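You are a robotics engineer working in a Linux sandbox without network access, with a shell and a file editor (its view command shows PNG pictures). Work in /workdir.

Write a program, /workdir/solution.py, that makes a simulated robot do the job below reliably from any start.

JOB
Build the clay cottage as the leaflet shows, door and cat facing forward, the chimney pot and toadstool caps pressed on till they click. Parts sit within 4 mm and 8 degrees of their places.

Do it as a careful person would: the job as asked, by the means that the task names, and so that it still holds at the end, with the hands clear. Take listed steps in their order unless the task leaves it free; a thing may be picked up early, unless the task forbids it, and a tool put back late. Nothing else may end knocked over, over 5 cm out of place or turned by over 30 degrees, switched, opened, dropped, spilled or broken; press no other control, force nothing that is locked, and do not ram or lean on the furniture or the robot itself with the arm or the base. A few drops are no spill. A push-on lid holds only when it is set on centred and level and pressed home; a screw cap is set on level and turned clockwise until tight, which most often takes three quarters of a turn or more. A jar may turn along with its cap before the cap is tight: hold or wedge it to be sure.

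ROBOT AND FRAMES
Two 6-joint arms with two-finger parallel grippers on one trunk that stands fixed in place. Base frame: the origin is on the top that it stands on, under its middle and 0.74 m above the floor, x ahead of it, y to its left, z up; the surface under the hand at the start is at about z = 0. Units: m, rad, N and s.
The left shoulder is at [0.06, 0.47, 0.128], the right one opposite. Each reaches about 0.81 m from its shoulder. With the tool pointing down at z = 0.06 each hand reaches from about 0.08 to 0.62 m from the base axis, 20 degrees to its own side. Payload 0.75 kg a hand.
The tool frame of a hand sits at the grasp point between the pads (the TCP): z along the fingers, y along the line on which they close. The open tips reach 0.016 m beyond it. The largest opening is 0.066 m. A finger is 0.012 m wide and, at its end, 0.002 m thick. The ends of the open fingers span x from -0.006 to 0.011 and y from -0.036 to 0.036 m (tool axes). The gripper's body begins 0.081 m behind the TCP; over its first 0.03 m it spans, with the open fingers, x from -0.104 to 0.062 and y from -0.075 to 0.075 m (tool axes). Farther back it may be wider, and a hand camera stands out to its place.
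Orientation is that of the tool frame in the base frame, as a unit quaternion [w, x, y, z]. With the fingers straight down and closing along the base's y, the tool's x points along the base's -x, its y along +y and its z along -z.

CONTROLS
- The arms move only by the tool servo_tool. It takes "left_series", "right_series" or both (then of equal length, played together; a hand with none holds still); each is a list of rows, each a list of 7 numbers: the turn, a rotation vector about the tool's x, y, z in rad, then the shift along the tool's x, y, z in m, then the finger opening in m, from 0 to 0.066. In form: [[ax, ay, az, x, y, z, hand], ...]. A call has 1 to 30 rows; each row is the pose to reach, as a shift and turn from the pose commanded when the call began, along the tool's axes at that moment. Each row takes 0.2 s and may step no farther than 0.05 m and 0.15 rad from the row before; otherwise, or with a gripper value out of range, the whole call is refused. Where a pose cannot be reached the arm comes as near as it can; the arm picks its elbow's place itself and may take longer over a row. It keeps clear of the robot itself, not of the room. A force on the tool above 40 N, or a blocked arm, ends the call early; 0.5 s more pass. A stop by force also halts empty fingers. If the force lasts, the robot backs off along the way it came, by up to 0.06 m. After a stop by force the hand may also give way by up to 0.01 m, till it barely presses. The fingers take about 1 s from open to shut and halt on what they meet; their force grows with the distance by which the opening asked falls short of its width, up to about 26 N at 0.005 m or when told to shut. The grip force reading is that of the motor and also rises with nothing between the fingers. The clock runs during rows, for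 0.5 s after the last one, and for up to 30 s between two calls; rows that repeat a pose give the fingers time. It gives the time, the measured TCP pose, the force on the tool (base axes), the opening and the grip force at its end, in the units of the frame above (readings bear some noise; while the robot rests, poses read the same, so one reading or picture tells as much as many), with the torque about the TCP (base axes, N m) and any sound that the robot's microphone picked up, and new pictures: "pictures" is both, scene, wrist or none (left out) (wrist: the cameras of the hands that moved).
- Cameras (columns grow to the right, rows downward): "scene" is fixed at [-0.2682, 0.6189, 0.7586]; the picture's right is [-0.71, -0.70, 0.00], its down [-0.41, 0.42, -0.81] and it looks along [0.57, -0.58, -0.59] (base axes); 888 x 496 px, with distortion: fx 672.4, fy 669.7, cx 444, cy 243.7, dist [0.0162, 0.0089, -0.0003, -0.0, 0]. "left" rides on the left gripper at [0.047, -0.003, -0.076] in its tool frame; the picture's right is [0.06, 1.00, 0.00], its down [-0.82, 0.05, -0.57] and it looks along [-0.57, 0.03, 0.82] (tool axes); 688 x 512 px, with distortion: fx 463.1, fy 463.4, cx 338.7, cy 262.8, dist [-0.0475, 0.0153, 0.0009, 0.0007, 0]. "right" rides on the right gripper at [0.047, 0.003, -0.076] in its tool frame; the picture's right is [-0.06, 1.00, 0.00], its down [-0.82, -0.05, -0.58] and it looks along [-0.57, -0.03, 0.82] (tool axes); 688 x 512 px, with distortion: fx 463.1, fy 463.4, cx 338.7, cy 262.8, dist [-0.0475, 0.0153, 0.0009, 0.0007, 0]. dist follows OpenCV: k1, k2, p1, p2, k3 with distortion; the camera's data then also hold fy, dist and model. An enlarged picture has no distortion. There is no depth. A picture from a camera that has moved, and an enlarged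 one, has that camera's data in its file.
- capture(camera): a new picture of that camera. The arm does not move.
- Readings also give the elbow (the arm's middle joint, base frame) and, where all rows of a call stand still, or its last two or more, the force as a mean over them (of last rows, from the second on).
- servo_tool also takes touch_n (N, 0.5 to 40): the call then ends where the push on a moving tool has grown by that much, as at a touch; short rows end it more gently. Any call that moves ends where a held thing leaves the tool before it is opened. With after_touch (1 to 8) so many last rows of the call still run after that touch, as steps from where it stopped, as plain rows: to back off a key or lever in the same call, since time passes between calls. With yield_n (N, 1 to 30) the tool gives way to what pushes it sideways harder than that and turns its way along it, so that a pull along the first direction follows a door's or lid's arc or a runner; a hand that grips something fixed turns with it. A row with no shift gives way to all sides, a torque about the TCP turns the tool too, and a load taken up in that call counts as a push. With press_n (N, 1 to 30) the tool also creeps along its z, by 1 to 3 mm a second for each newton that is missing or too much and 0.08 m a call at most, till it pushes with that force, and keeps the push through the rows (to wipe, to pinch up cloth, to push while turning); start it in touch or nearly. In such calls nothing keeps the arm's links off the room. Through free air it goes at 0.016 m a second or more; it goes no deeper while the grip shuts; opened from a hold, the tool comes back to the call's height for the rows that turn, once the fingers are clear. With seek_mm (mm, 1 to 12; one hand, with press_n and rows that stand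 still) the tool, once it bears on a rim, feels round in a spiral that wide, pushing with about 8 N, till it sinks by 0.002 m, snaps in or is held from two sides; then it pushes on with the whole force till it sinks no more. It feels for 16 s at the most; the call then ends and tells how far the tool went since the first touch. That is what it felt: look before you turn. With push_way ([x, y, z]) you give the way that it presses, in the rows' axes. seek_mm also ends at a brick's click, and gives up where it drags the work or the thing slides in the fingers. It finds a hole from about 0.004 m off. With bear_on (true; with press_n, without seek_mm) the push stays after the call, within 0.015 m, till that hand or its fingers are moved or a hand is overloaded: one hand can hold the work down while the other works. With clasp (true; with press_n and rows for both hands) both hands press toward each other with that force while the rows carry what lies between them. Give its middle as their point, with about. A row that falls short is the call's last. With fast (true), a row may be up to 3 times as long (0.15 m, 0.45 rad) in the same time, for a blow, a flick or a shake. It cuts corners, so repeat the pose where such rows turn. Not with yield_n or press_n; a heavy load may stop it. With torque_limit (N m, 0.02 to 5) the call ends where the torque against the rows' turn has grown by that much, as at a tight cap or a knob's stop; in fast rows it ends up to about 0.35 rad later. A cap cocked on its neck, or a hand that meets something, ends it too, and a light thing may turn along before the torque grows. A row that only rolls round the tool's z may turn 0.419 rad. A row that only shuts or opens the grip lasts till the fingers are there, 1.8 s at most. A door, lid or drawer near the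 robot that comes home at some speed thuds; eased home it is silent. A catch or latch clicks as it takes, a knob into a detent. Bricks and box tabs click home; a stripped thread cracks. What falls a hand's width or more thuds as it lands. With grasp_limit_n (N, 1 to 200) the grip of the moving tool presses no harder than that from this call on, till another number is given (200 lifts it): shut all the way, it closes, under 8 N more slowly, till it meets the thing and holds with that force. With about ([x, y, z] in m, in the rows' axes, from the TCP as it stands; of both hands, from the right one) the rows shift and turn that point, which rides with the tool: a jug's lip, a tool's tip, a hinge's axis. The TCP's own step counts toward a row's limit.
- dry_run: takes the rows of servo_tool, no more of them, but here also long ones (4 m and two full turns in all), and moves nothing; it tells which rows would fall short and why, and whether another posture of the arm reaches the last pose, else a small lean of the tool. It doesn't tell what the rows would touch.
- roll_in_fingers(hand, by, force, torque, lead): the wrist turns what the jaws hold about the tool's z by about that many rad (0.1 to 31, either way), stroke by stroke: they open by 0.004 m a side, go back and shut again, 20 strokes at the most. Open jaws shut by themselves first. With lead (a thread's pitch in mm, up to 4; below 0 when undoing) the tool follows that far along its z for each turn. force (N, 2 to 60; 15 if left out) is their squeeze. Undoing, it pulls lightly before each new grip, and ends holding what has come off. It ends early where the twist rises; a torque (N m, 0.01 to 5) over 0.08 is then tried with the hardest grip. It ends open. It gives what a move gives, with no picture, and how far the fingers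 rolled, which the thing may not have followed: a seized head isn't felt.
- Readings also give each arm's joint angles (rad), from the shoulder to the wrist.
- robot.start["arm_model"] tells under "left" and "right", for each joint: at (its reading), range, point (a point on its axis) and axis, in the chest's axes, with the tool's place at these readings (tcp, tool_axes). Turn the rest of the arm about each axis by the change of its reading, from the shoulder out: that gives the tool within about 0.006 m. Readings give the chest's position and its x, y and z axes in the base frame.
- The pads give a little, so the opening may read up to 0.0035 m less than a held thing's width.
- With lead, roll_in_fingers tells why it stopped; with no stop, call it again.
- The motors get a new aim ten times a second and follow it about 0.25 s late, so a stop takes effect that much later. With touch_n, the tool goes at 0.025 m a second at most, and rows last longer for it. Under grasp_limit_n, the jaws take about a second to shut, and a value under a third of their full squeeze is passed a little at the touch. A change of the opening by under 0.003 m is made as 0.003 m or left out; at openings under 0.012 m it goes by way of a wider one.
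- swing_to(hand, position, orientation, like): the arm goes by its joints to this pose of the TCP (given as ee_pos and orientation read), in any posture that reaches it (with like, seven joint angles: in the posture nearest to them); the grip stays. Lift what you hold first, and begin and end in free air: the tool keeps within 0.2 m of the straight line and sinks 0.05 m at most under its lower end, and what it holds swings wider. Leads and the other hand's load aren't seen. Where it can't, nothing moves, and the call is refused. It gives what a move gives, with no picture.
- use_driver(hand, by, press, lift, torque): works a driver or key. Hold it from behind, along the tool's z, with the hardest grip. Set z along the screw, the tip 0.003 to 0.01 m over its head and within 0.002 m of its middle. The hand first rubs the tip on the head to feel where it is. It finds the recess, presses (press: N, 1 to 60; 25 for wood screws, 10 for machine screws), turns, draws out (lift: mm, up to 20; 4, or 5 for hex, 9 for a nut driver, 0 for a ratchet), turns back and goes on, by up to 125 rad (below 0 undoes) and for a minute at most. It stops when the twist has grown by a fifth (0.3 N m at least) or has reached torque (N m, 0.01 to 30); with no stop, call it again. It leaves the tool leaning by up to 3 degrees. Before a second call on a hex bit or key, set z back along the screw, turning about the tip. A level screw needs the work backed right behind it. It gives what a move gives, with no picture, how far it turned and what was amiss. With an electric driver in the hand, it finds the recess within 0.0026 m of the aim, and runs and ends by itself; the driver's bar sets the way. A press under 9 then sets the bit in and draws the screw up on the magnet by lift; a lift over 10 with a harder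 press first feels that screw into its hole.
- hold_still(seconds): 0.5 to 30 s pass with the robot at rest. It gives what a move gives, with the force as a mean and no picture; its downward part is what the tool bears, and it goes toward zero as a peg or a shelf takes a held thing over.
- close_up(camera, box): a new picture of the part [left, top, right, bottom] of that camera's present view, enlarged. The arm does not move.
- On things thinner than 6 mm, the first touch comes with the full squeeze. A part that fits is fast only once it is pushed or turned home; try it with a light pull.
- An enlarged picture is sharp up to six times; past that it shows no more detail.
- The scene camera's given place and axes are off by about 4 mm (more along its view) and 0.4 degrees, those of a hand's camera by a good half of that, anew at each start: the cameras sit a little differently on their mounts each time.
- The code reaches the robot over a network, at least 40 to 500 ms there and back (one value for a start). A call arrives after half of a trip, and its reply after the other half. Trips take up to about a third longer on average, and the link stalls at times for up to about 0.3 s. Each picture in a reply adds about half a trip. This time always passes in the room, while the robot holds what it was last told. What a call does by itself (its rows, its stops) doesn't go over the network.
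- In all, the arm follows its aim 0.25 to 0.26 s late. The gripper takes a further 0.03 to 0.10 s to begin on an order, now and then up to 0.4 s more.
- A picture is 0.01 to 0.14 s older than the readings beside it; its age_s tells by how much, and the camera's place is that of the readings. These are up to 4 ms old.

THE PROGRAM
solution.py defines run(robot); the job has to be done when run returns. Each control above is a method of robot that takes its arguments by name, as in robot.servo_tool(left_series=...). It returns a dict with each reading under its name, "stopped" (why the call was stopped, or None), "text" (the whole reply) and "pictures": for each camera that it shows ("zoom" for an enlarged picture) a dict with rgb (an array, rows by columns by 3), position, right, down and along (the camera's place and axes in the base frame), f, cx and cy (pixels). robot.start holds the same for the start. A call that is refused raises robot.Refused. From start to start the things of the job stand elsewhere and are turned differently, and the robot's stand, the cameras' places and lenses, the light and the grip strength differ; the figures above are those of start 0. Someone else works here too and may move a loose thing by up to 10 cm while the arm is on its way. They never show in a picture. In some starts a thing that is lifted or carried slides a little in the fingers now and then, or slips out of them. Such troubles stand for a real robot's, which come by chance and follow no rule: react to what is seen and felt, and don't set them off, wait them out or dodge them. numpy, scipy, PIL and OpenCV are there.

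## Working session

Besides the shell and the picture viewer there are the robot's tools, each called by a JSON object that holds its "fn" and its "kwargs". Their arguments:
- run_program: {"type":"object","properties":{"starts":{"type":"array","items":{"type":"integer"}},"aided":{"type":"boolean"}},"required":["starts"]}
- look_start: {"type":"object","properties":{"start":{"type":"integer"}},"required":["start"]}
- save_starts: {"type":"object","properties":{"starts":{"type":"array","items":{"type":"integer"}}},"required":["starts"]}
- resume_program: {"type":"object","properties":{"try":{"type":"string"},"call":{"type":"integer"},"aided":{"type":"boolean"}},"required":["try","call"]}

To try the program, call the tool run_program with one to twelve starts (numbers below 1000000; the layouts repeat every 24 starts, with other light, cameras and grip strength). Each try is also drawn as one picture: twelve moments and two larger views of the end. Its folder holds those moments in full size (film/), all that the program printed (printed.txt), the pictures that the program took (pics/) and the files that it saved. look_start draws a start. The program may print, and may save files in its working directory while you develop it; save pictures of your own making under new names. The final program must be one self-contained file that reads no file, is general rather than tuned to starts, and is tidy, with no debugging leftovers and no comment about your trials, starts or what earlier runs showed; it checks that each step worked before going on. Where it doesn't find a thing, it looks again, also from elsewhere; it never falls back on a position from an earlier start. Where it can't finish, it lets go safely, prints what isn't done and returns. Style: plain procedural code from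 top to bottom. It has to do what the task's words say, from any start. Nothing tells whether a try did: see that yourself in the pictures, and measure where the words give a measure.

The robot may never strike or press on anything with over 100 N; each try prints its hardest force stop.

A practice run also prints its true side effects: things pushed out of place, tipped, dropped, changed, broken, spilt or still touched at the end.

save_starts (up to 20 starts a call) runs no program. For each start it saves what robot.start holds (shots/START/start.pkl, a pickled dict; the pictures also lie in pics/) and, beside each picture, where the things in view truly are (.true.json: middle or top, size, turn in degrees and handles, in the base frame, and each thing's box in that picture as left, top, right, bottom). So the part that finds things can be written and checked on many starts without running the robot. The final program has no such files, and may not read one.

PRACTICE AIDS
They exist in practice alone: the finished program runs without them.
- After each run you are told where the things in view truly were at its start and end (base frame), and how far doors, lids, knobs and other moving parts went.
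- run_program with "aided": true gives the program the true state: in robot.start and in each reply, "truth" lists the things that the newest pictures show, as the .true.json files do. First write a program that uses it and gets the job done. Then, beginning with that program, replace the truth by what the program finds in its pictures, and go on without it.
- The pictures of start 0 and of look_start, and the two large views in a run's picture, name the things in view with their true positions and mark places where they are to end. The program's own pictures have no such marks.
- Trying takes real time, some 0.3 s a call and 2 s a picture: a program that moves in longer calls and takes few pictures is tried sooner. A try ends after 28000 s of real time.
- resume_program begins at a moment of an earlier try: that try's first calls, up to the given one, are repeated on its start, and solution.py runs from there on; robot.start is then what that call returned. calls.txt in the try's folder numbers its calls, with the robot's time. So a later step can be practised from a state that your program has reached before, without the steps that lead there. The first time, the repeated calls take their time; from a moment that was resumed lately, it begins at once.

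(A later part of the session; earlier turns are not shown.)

View /workdir/v/a.png

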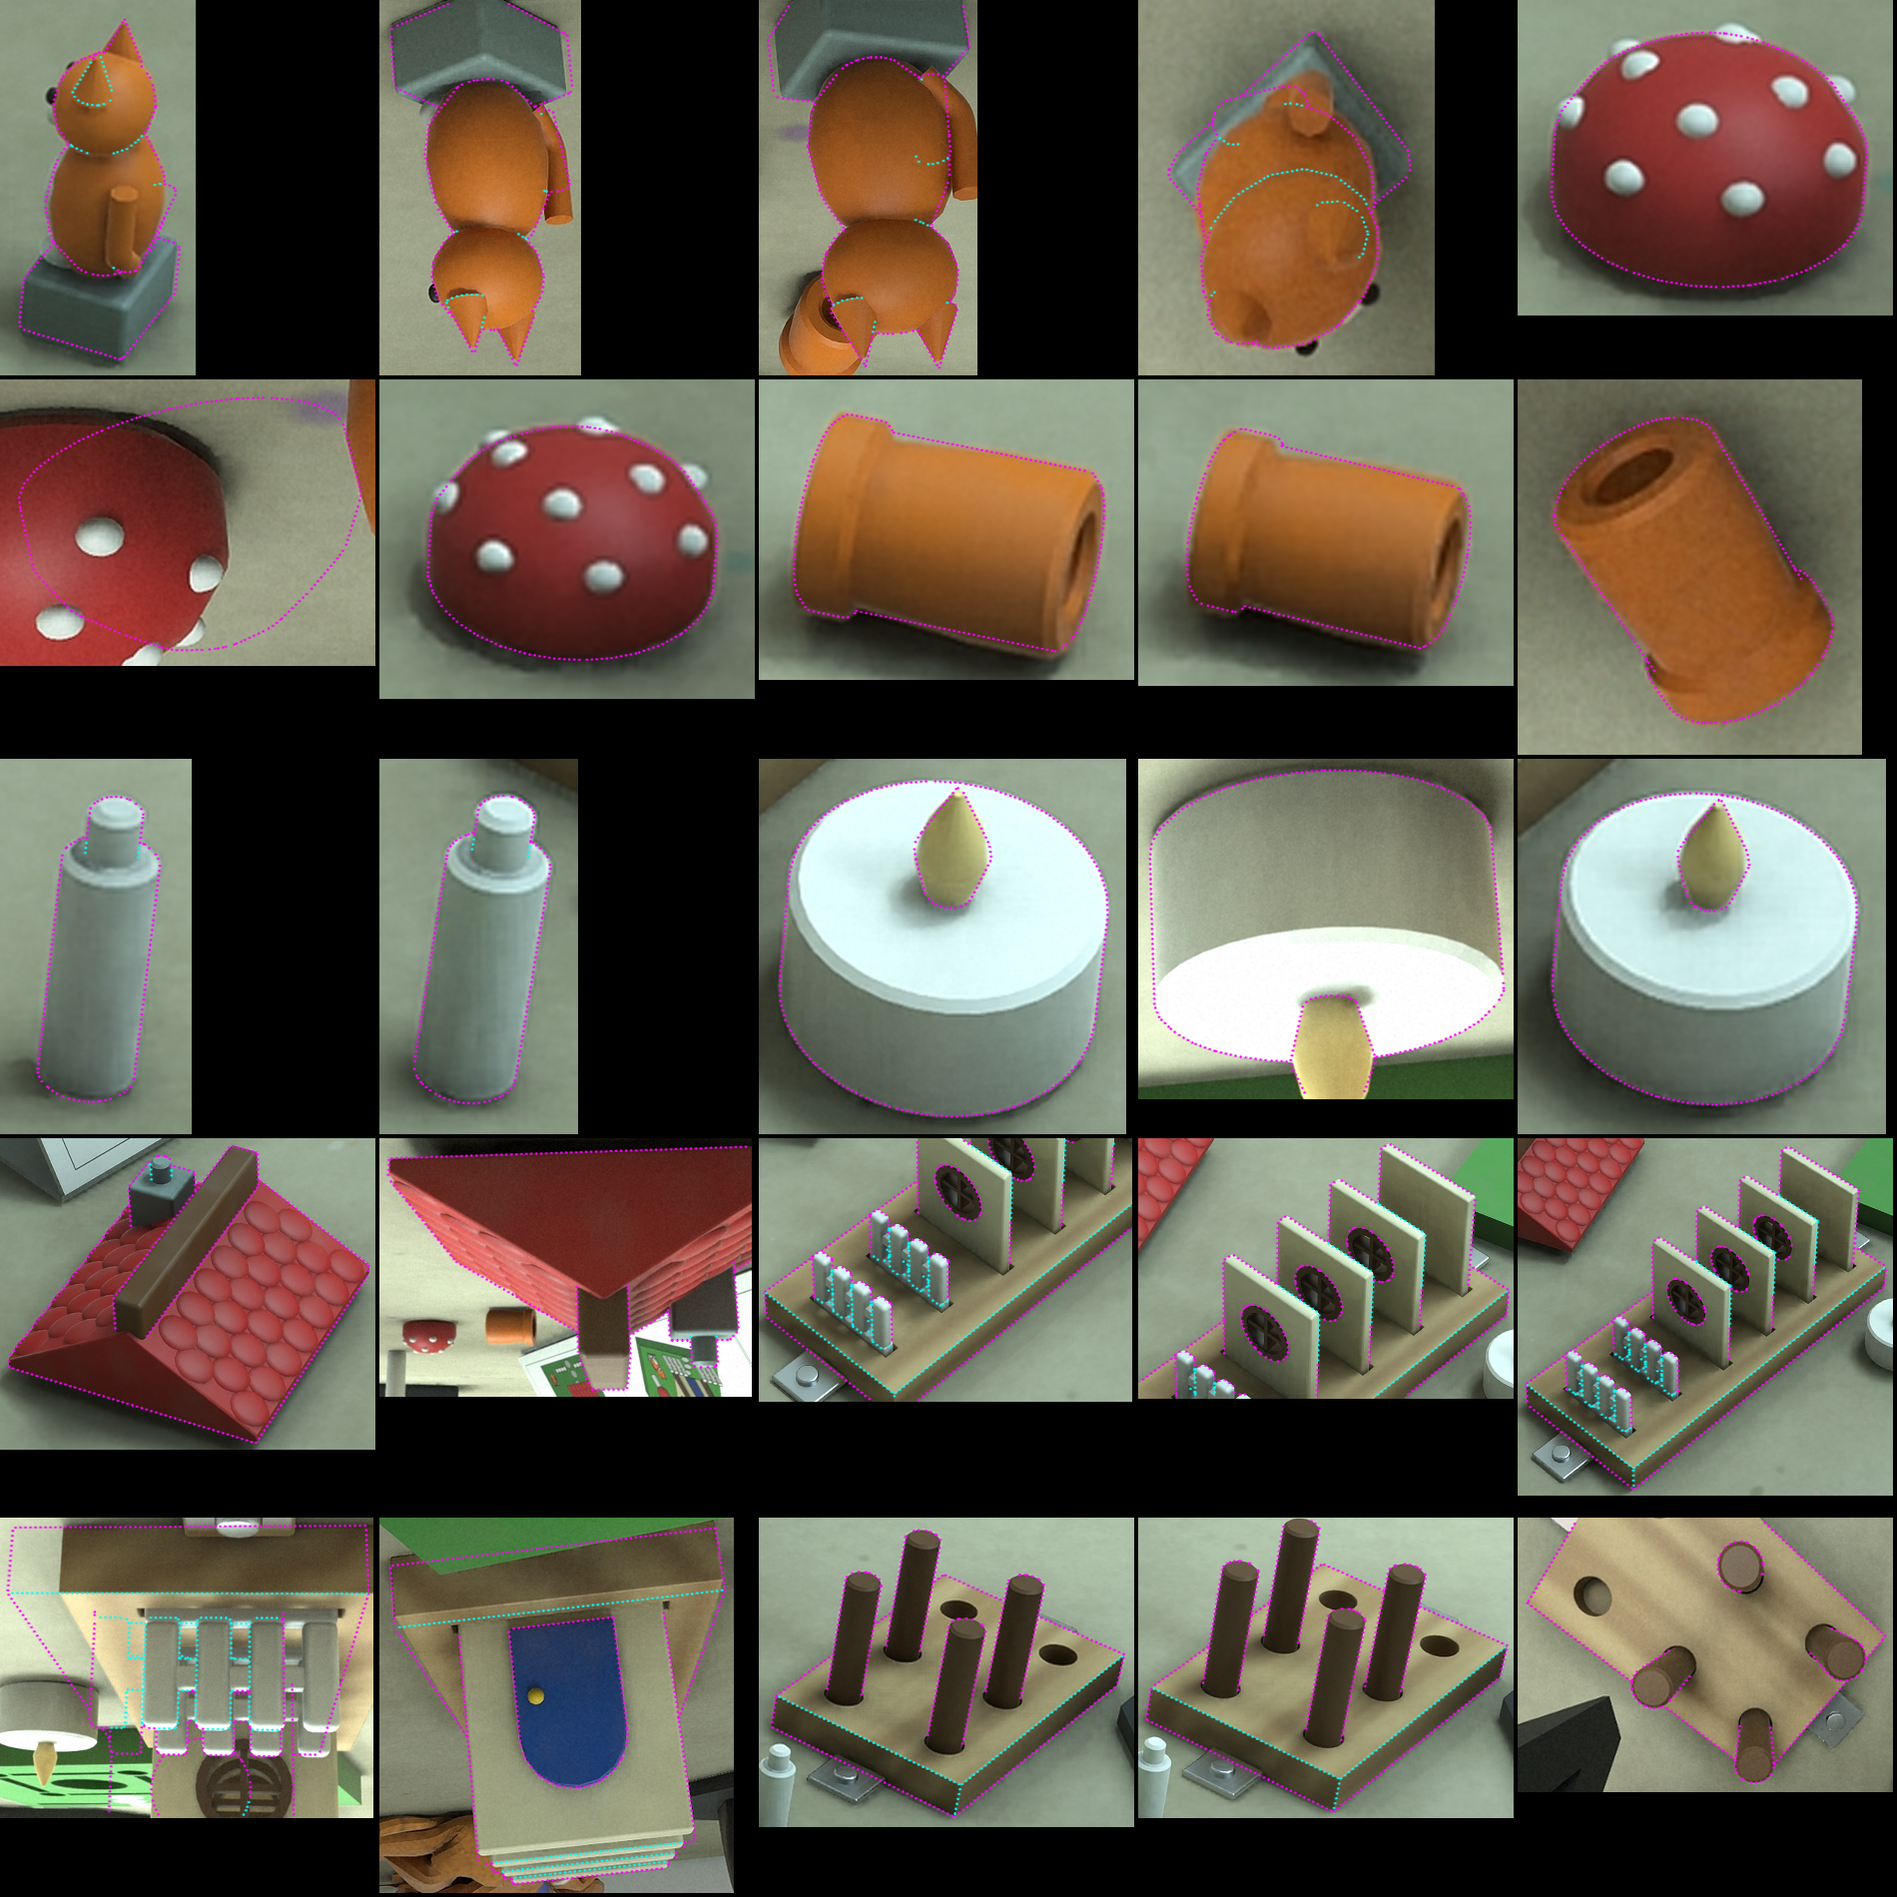

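```bash
cd /workdir; ls; ls dev runs /tmp/*.py; wc -l dev/*.py
```

```text
dev
pics
runs
shots
solution.py
start0
v
/tmp/cal.py
/tmp/j.py
/tmp/k.py
/tmp/lawnfit.py
/tmp/ls.py
/tmp/m.py
/tmp/r.py
/tmp/shape.py

dev:
__pycache__
kin.py
trk.py
vis.py

runs:
002_start1
004_start0
005_start0
006_start0
007_start0
008_start0
009_start10
009_start2
009_start7
010_start0
010_start1
010_start2
011_start0
   45 dev/kin.py
  108 dev/trk.py
   25 dev/vis.py
  178 total
```

```bash
cd /workdir; cat dev/kin.py dev/vis.py dev/trk.py
```

```text
import numpy as np
from scipy.spatial.transform import Rotation as Ro
def qR(q): return Ro.from_quat([q[1],q[2],q[3],q[0]]).as_matrix()
def Rq(R):
    q=Ro.from_matrix(R).as_quat(); return [float(q[3]),float(q[0]),float(q[1]),float(q[2])]
def Rz(a): c,s=np.cos(a),np.sin(a); return np.array([[c,-s,0],[s,c,0],[0,0,1.]])
def Ry(a): c,s=np.cos(a),np.sin(a); return np.array([[c,0,s],[0,1,0],[-s,0,c]])
def Rx(a): c,s=np.cos(a),np.sin(a); return np.array([[1,0,0],[0,c,-s],[0,s,c]])
def T(R=np.eye(3),p=(0,0,0)):
    M=np.eye(4); M[:3,:3]=R; M[:3,3]=p; return M
inv=np.linalg.inv
def rv(R): return Ro.from_matrix(R[:3,:3]).as_rotvec()
SH={'left':np.array([.06,.47,.128]),'right':np.array([.06,-.47,.128])}
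SG={'left':np.array([-1,1,1,-1,1,-1.]),'right':np.ones(6)}
UP=np.array([.05955,0,.3]); LU=np.hypot(.05955,.3); AU=np.arctan2(.05955,.3); LF=.3; LH=.1997
def fk(h,q):
    A=Rz(q[0]); B=A@Ry(q[1]+q[2]); R=B@Rz(q[3])@Ry(q[4])@Rz(q[5])
    return T(R,SH[h]+A@Ry(q[1])@UP+B[:,2]*LF+R[:,2]*LH)
def ik(h,M,near=None):
    w=M[:3,3]-M[:3,2]*LH-SH[h]; q0=np.arctan2(w[1],w[0]); r=np.hypot(w[0],w[1]); d=np.hypot(r,w[2])
    c=(d*d-LU*LU-LF*LF)/(2*LU*LF)
    if abs(c)>1: return None
    e=np.arccos(c); a=np.arctan2(r,w[2])-np.arctan2(LF*np.sin(e),LU+LF*c)
    q1=a-AU; q2=e+AU
    W=(Rz(q0)@Ry(q1+q2)).T@M[:3,:3]
    q4=np.arccos(np.clip(W[2,2],-1,1)); q3=np.arctan2(W[1,2],W[0,2]); q5=np.arctan2(W[2,1],-W[2,0])
    return np.array([q0,q1,q2,q3,q4,q5])
def rq(h,r): return np.array(r[h+'_joint angles'])[[0,1,3,4,5,6]]*SG[h]
def rT(h,r): return T(qR(r[h+'_orientation']),r[h+'_ee_pos'])
def camT(p): 
    R=np.array([p['right'],p['down'],p['along']]).T; U,_,V=np.linalg.svd(R); return T(U@V,p['position'])
def down(yaw,tilt=0): return Rz(np.radians(yaw))@Ry(-np.radians(tilt))@np.diag([-1.,1,-1])
class Arm:
    def __init__(s,robot,h): s.r=robot; s.h=h; s.cmd=T(down(0),robot.start[h+'_ee_pos']); s.w=.066
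    def swing(s,M):
        r=s.r.swing_to(hand=s.h,position=list(M[:3,3]),orientation=Rq(M[:3,:3])); s.cmd=M.copy(); return r
    def rows(s,Ms,pics='none',**k):
        I=inv(s.cmd); rows=[list(rv(I@M))+list((I@M)[:3,3])+[s.w] for M in Ms]
        r=s.r.servo_tool(**{s.h+'_series':rows},pictures=pics,**k); s.cmd=Ms[-1].copy(); return r
    def go(s,M,step=.03,hold=0,**k):
        d=M[:3,3]-s.cmd[:3,3]; v=rv(s.cmd[:3,:3].T@M[:3,:3])
        n=int(max(1,np.ceil(np.linalg.norm(d)/step),np.ceil(np.linalg.norm(v)/.12)))
        Ms=[T(s.cmd[:3,:3]@Ro.from_rotvec(v*(i+1)/n).as_matrix(),s.cmd[:3,3]+d*(i+1)/n) for i in range(n)]+[M]*hold
        while len(Ms)>25: s.rows(Ms[:25]); Ms=Ms[25:]
        return s.rows(Ms,**k)
import numpy as np, cv2
from types import SimpleNamespace as NS
from scipy.spatial import ConvexHull
from kin import *
def twist(x): return T(Ro.from_rotvec(x[3:]).as_matrix(),x[:3])
def untwist(M): return np.r_[M[:3,3],rv(M)]
def apply(M,P): return P@M[:3,:3].T+M[:3,3]
def skew(p): return np.array([[0,-p[2],p[1]],[p[2],0,-p[0]],[-p[1],p[0],0]])
def adj(M):
    A=np.zeros((6,6)); A[:3,:3]=A[3:,3:]=M[:3,:3]; A[:3,3:]=skew(M[:3,3])@M[:3,:3]; return A
def unit(v): return v/(np.linalg.norm(v,axis=-1,keepdims=True)+1e-12)
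def view(p):
    rgb=p['rgb']; K=np.array([[p['f'],0,p['cx']],[0,p['f'],p['cy']],[0,0,1.]])
    if 'dist' in p:
        K0=K.copy(); K0[1,1]=p['fy']
        m=cv2.initUndistortRectifyMap(K0,np.array(p['dist'],float),None,K,rgb.shape[1::-1],cv2.CV_32FC1)
        rgb=cv2.remap(rgb,m[0],m[1],cv2.INTER_CUBIC,borderMode=cv2.BORDER_REPLICATE)
    return NS(rgb=rgb.astype(np.float32),f=p['f'],c=np.array([p['cx'],p['cy']]),read=camT(p),free=np.ones(rgb.shape[:2],bool))
def project(v,P): return P[...,:2]/np.maximum(P[...,2:],1e-3)*v.f+v.c
def ring(x,y,z,a,b=None,n=32):
    t=np.arange(n)*2*np.pi/n; return np.c_[x+a*np.cos(t),y+(b or a)*np.sin(t),np.full(n,z)]/1000
def rect(x,y,z,a,b): return np.array([[x-a/2,y-b/2,z],[x+a/2,y-b/2,z],[x+a/2,y+b/2,z],[x-a/2,y+b/2,z]])/1000
def sample(img,U):
    W=U.reshape(-1,U.shape[-2],2).astype(np.float32)
    return cv2.remap(img,W,None,cv2.INTER_LINEAR,borderMode=cv2.BORDER_REPLICATE).reshape(U.shape[:-1]+img.shape[2:])
from vis import *
def solid(points,colour,mark=False,creases=False):
    hull=ConvexHull(points); eq=hull.equations
    i=np.repeat(np.arange(len(eq)),3); j=hull.neighbors.ravel(); k=np.tile(np.arange(3),len(eq))
    ends=np.c_[hull.simplices[i,(k+1)%3],hull.simplices[i,(k+2)%3]]; bend=np.sum(eq[i,:3]*eq[j,:3],1); keep=(i<j)&(bend<.99999)
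    centre=(points.min(0)+points.max(0))/2
    return NS(points=points,colour=colour,mark=mark,ends=ends[keep],sides=np.stack([eq[i[keep]],eq[j[keep]]]),sharp=(bend[keep]<.6)&creases,
              planes=eq[np.unique(eq.round(5),axis=0,return_index=True)[1]],centre=centre,radius=np.linalg.norm(points-centre,axis=1).max())
def block(x,y,z0,z1,a,b,bevel=0):
    if not bevel: return np.vstack([rect(x,y,z0,a,b),rect(x,y,z1,a,b)])
    c=1.2*bevel
    return np.vstack([rect(x,y,z0,a-c,b-c),rect(x,y,z1,a-c,b-c)]+[rect(x,y,z,a-u,b-c+u) for z in(z0+c/2,z1-c/2) for u in(0,c)])
def lathe(x,y,profile,n=32): return np.vstack([ring(x,y,z,r,n=n) for r,z in profile])
def rod(x,y,z0,z1,r,bevel=0): return lathe(x,y,[(r-bevel,z0),(r,z0+bevel),(r,z1-bevel),(r-bevel,z1)] if bevel else [(r,z0),(r,z1)])
def egg(x,y,z,a,b,c): return np.vstack([ring(x,y,z+c*np.sin(t),a*np.cos(t),b*np.cos(t),16) for t in np.linspace(-1.4,1.4,9)])
def flat(points,colour,normal=(0,0,1)): return solid(np.vstack([points+np.multiply(normal,d) for d in(2e-5,4e-5)]),colour,mark=True)
def hidden(eye,P,s,grow=0.):
    D=P-eye; t=np.clip(D@(s.centre-eye)/np.sum(D*D,1),0,1)
    near=np.flatnonzero(np.linalg.norm(eye+t[:,None]*D-s.centre,axis=1)<s.radius+2*abs(grow))
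    out=np.zeros(len(P),bool)
    if len(near):
        rate=D[near]@s.planes[:,:3].T; gap=s.planes[:,:3]@eye+s.planes[:,3]-grow; t=-gap/np.where(abs(rate)<1e-12,1e-12,rate)
        out[near]=np.where(rate<-1e-12,t,0).max(1)<np.where(rate>-1e-12,t,1).min(1).clip(None,1)
    return out
def outline(v,X,solids,others=(),spacing=4):
    eye=inv(X)[:3,3]; rows=[]
    for k,s in enumerate(solids):
        front=s.sides[...,:3]@eye+s.sides[...,3]>0; rim=front[0]!=front[1]; use=rim|(front[0]&s.sharp)
        V=apply(X,s.points); E=s.ends[use]; good=(V[E,2]>.01).all(1); E=E[good]; rim=rim[use][good]
        if not len(E): continue
        U=project(v,V); L=np.minimum(np.linalg.norm(U[E[:,1]]-U[E[:,0]],axis=1),4000); C=np.cumsum(L); at=np.arange(spacing/2,C[-1],spacing)
        e=np.searchsorted(C,at); t=1-(C[e]-at)/L[e]; a,b=E[e].T
        t=t*V[a,2]/(t*V[a,2]+(1-t)*V[b,2]); P=s.points[a]+t[:,None]*(s.points[b]-s.points[a])
        n=unit(U[b]-U[a])[:,::-1]*[1,-1]; n*=np.sign(np.sum(n*(U[a]-project(v,apply(X,s.centre))),1)+1e-9)[:,None]
        rows.append(np.c_[P,n,np.full(len(P),k),rim[e],a,b,t])
    A=np.vstack(rows+[np.zeros((0,10))]); u=project(v,apply(X,A[:,:3])); H,W=v.free.shape
    A=A[(u[:,0]>3)&(u[:,0]<W-4)&(u[:,1]>3)&(u[:,1]<H-4)]; u=project(v,apply(X,A[:,:3])).astype(int); A=A[v.free[u[:,1],u[:,0]]]
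    P,n,k=A[:,:3],A[:,3:5],A[:,5].astype(int); ok=np.ones(len(A),bool); same=A[:,6]==0
    beyond=P+np.c_[n,np.zeros(len(n))]@X[:3,:3]*(apply(X,P)[:,2:]*2.5/v.f); beyond=eye+(beyond-eye)*3
    colours=np.array([s.colour for s in solids])[k]
    for j,s in enumerate(solids):
        if not s.mark:
            ok&=(k==j)|~hidden(eye,P,s,-1e-5)
            if (colours==s.colour).any(): same|=(k!=j)&(colours==s.colour)&hidden(eye,beyond,s)
    for Y,parts in others:
        M=inv(Y)@X; e,Q=inv(Y)[:3,3],apply(M,P+unit(eye-P)*.003)
        for s in parts:
            if not s.mark: ok&=~hidden(e,Q,s,.001)
    return NS(P=P[ok],n=n[ok],k=k[ok],colour=colours[ok],same=same[ok],bary=A[ok,7:])
def draw(v,items,scale=1,box=None):
    im=np.clip(v.rgb,0,255).astype(np.uint8)[:,:,::-1].copy(); x0,y0=(box or (0,0))[:2]
    if box: im=im[box[1]:box[3],box[0]:box[2]]
    im=cv2.resize(im,None,fx=scale,fy=scale,interpolation=cv2.INTER_CUBIC)
    for X,m in items:
        o=outline(v,X,m,spacing=5/scale)
        for u,s in zip((project(v,apply(X,o.P))-[x0,y0]+.5)*scale-.5,o.same): cv2.circle(im,tuple(np.int32(u*16)),10,(255,255,0) if s else (255,0,255),-1,cv2.LINE_AA,4)
    return im
# class: centre and spread of log(r/g), log(b/g); range of log brightness; all against the table's colour
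COLOURS={'green':(-.68,-.55,.25,.25,-1.9,.6),'red':(1.05,.25,.42,.2,-2,.3),'orange':(.68,-.8,.2,.32,-1.5,.2),'brown':(.3,-.15,.14,.16,-1.9,-.55),
 'wood':(.22,-.24,.08,.13,-.9,.25),'cream':(0,-.06,.05,.06,-.7,.6),'white':(-.01,.15,.06,.055,-.45,1),'slate':(-.15,.17,.09,.1,-1.2,.05),
 'blue':(-.65,.9,.35,.35,-2,0),'black':(0,.17,.15,.15,-3,-.85),'yellow':(.08,-.35,.08,.18,-.2,.6)}
def tone(v,rgb):
    L=np.log((rgb+6)/(v.table+6)); return np.stack([L[...,0]-L[...,1],L[...,2]-L[...,1],L[...,1]],-1)
def likeness(t,colour):
    u,w,su,sw,lo,hi=COLOURS[colour]; d=((t[...,0]-u)/su)**2+((t[...,1]-w)/sw)**2+((np.clip(t[...,2],lo,hi)-t[...,2])/.15)**2
    return 1/(1+(d/3)**2)
def profiles(v,X,o,reach):
    u=project(v,apply(X,o.P)); s=np.arange(-reach-3,reach+4); U=u[:,None]+s[:,None]*o.n[:,None]; along=o.n[:,None,::-1]*[1,-1]
    I=sum(sample(v.rgb,U+k*along) for k in(-1.3,0,1.3))/3; t=tone(v,I)
    inner,outer=(t[:,:-6]+t[:,1:-5])/2,(t[:,6:]+t[:,5:-1])/2
    step=t[:,4:-2]-t[:,2:-4]; size=np.sqrt(step**2@[1.5,1.5,1]); fit=np.zeros(size.shape)
    for c in set(o.colour):
        k=o.colour==c
        if c=='hole': fit[k]=likeness(outer[k],'green')*np.clip(step[k,:,2]*10,0,1)*np.clip((outer[k,:,2]-inner[k,:,2])*6,0,1)
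        else: fit[k]=(.1+.9*likeness(inner[k],c))*np.where(o.same[k,None],.6,1-.7*likeness(outer[k],c))
    score=size/(size+.15)*fit*(sample(v.free.astype(np.float32),U[:,3:-3])>.99)
    return u,score,(np.maximum(I,0)/255)**2.2
def edges(v,X,o,reach):
    u,score,light=profiles(v,X,o,reach); i=np.arange(len(u))[:,None]
    k=(score*np.exp(-.5*(np.arange(-reach,reach+1)/reach)**2)).argmax(1)[:,None]
    W=light[i,k+np.arange(7)]; W=W/(W.mean(1,keepdims=True)+.005); g=np.sum(np.diff(W,axis=1)*(W[:,4:6].mean(1)-W[:,1:3].mean(1))[:,None],2)
    g=np.maximum(g-.25*g[:,1:5].max(1,keepdims=True),0)*[.3,1,1,1,1,.3]+1e-9
    return u+o.n*(k[:,0]-reach+g@np.arange(-2.5,3)/g.sum(1))[:,None],score[i,k][:,0]
def slopes(v,X,o):
    Q=apply(X,o.P); g=(np.c_[o.n,-np.sum(o.n*Q[:,:2],1)/Q[:,2]]*v.f/Q[:,2:])@X[:3,:3]
    return np.c_[g,np.cross(o.P,g)]
def track(v,X0,solids,cov,others=(),spacing=4):
    rng=np.random.default_rng(0); o=outline(v,X0,solids,others,spacing*1.5)
    if len(o.P)<12: return None
    J=slopes(v,X0,o); root=np.linalg.cholesky(cov+1e-12*np.eye(6)); B=J@root
    reach=int(np.clip(3*np.percentile(np.linalg.norm(B,axis=1),80),4,45)); score=profiles(v,X0,o,reach)[1].astype(np.float32)
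    z=rng.normal(size=(1500,6)); z[0]=0; i=np.arange(len(B)); spread=np.linalg.inv(np.linalg.cholesky(np.eye(6)+B.T@B/len(B)/1)).T
    for blur in np.geomspace(max(reach/7,1),1,4):
        S=cv2.GaussianBlur(cv2.dilate(score,np.ones((1,2*int(blur/2)+1))),(0,1),blur); S=np.pad(S-S.mean(1,keepdims=True),((0,0),(1,1)))
        worth=S[i,np.clip(np.rint(z@B.T)+reach+1,0,2*reach+2).astype(int)].mean(1)-.002*np.sum(z*z,1); best=z[np.argsort(-worth)[:40]]
        spread=np.linalg.inv(np.linalg.cholesky(4*np.eye(6)+B.T@B/len(B)/(blur*.5)**2)).T
        z=np.vstack([best,np.repeat(best,20,0)+rng.normal(size=(800,6))@spread.T])
    X=X0@twist(root@best[0]); prior=inv(cov+1e-12*np.eye(6))
    for reach in (5,3,2):
        o=outline(v,X,solids,others,spacing)
        if len(o.P)<12: return None
        goal,score=edges(v,X,o,reach)
        for _ in range(4):
            r=np.sum((goal-project(v,apply(X,o.P)))*o.n,1); J=slopes(v,X,o); w=score/(1+(r/(.3*reach))**2)*.15*spacing/4/.35**2
            info=J.T@(J*w[:,None]); X=X@twist(np.linalg.solve(info+prior,J.T@(w*r)-prior@untwist(inv(X0)@X)))
    d=untwist(inv(X0)@X)
    return NS(X=X,info=info,cov=inv(info+prior),score=float(np.mean(score*(abs(r)<1.2))),count=len(r),stray=float(np.sqrt(d@prior@d)),o=o,goal=goal,weight=w,r=r,hit=score*(abs(r)<1.2))
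def spread(*s): return np.diag(np.r_[np.array(s[:3])/1000,np.radians(s[3:])]**2)
```

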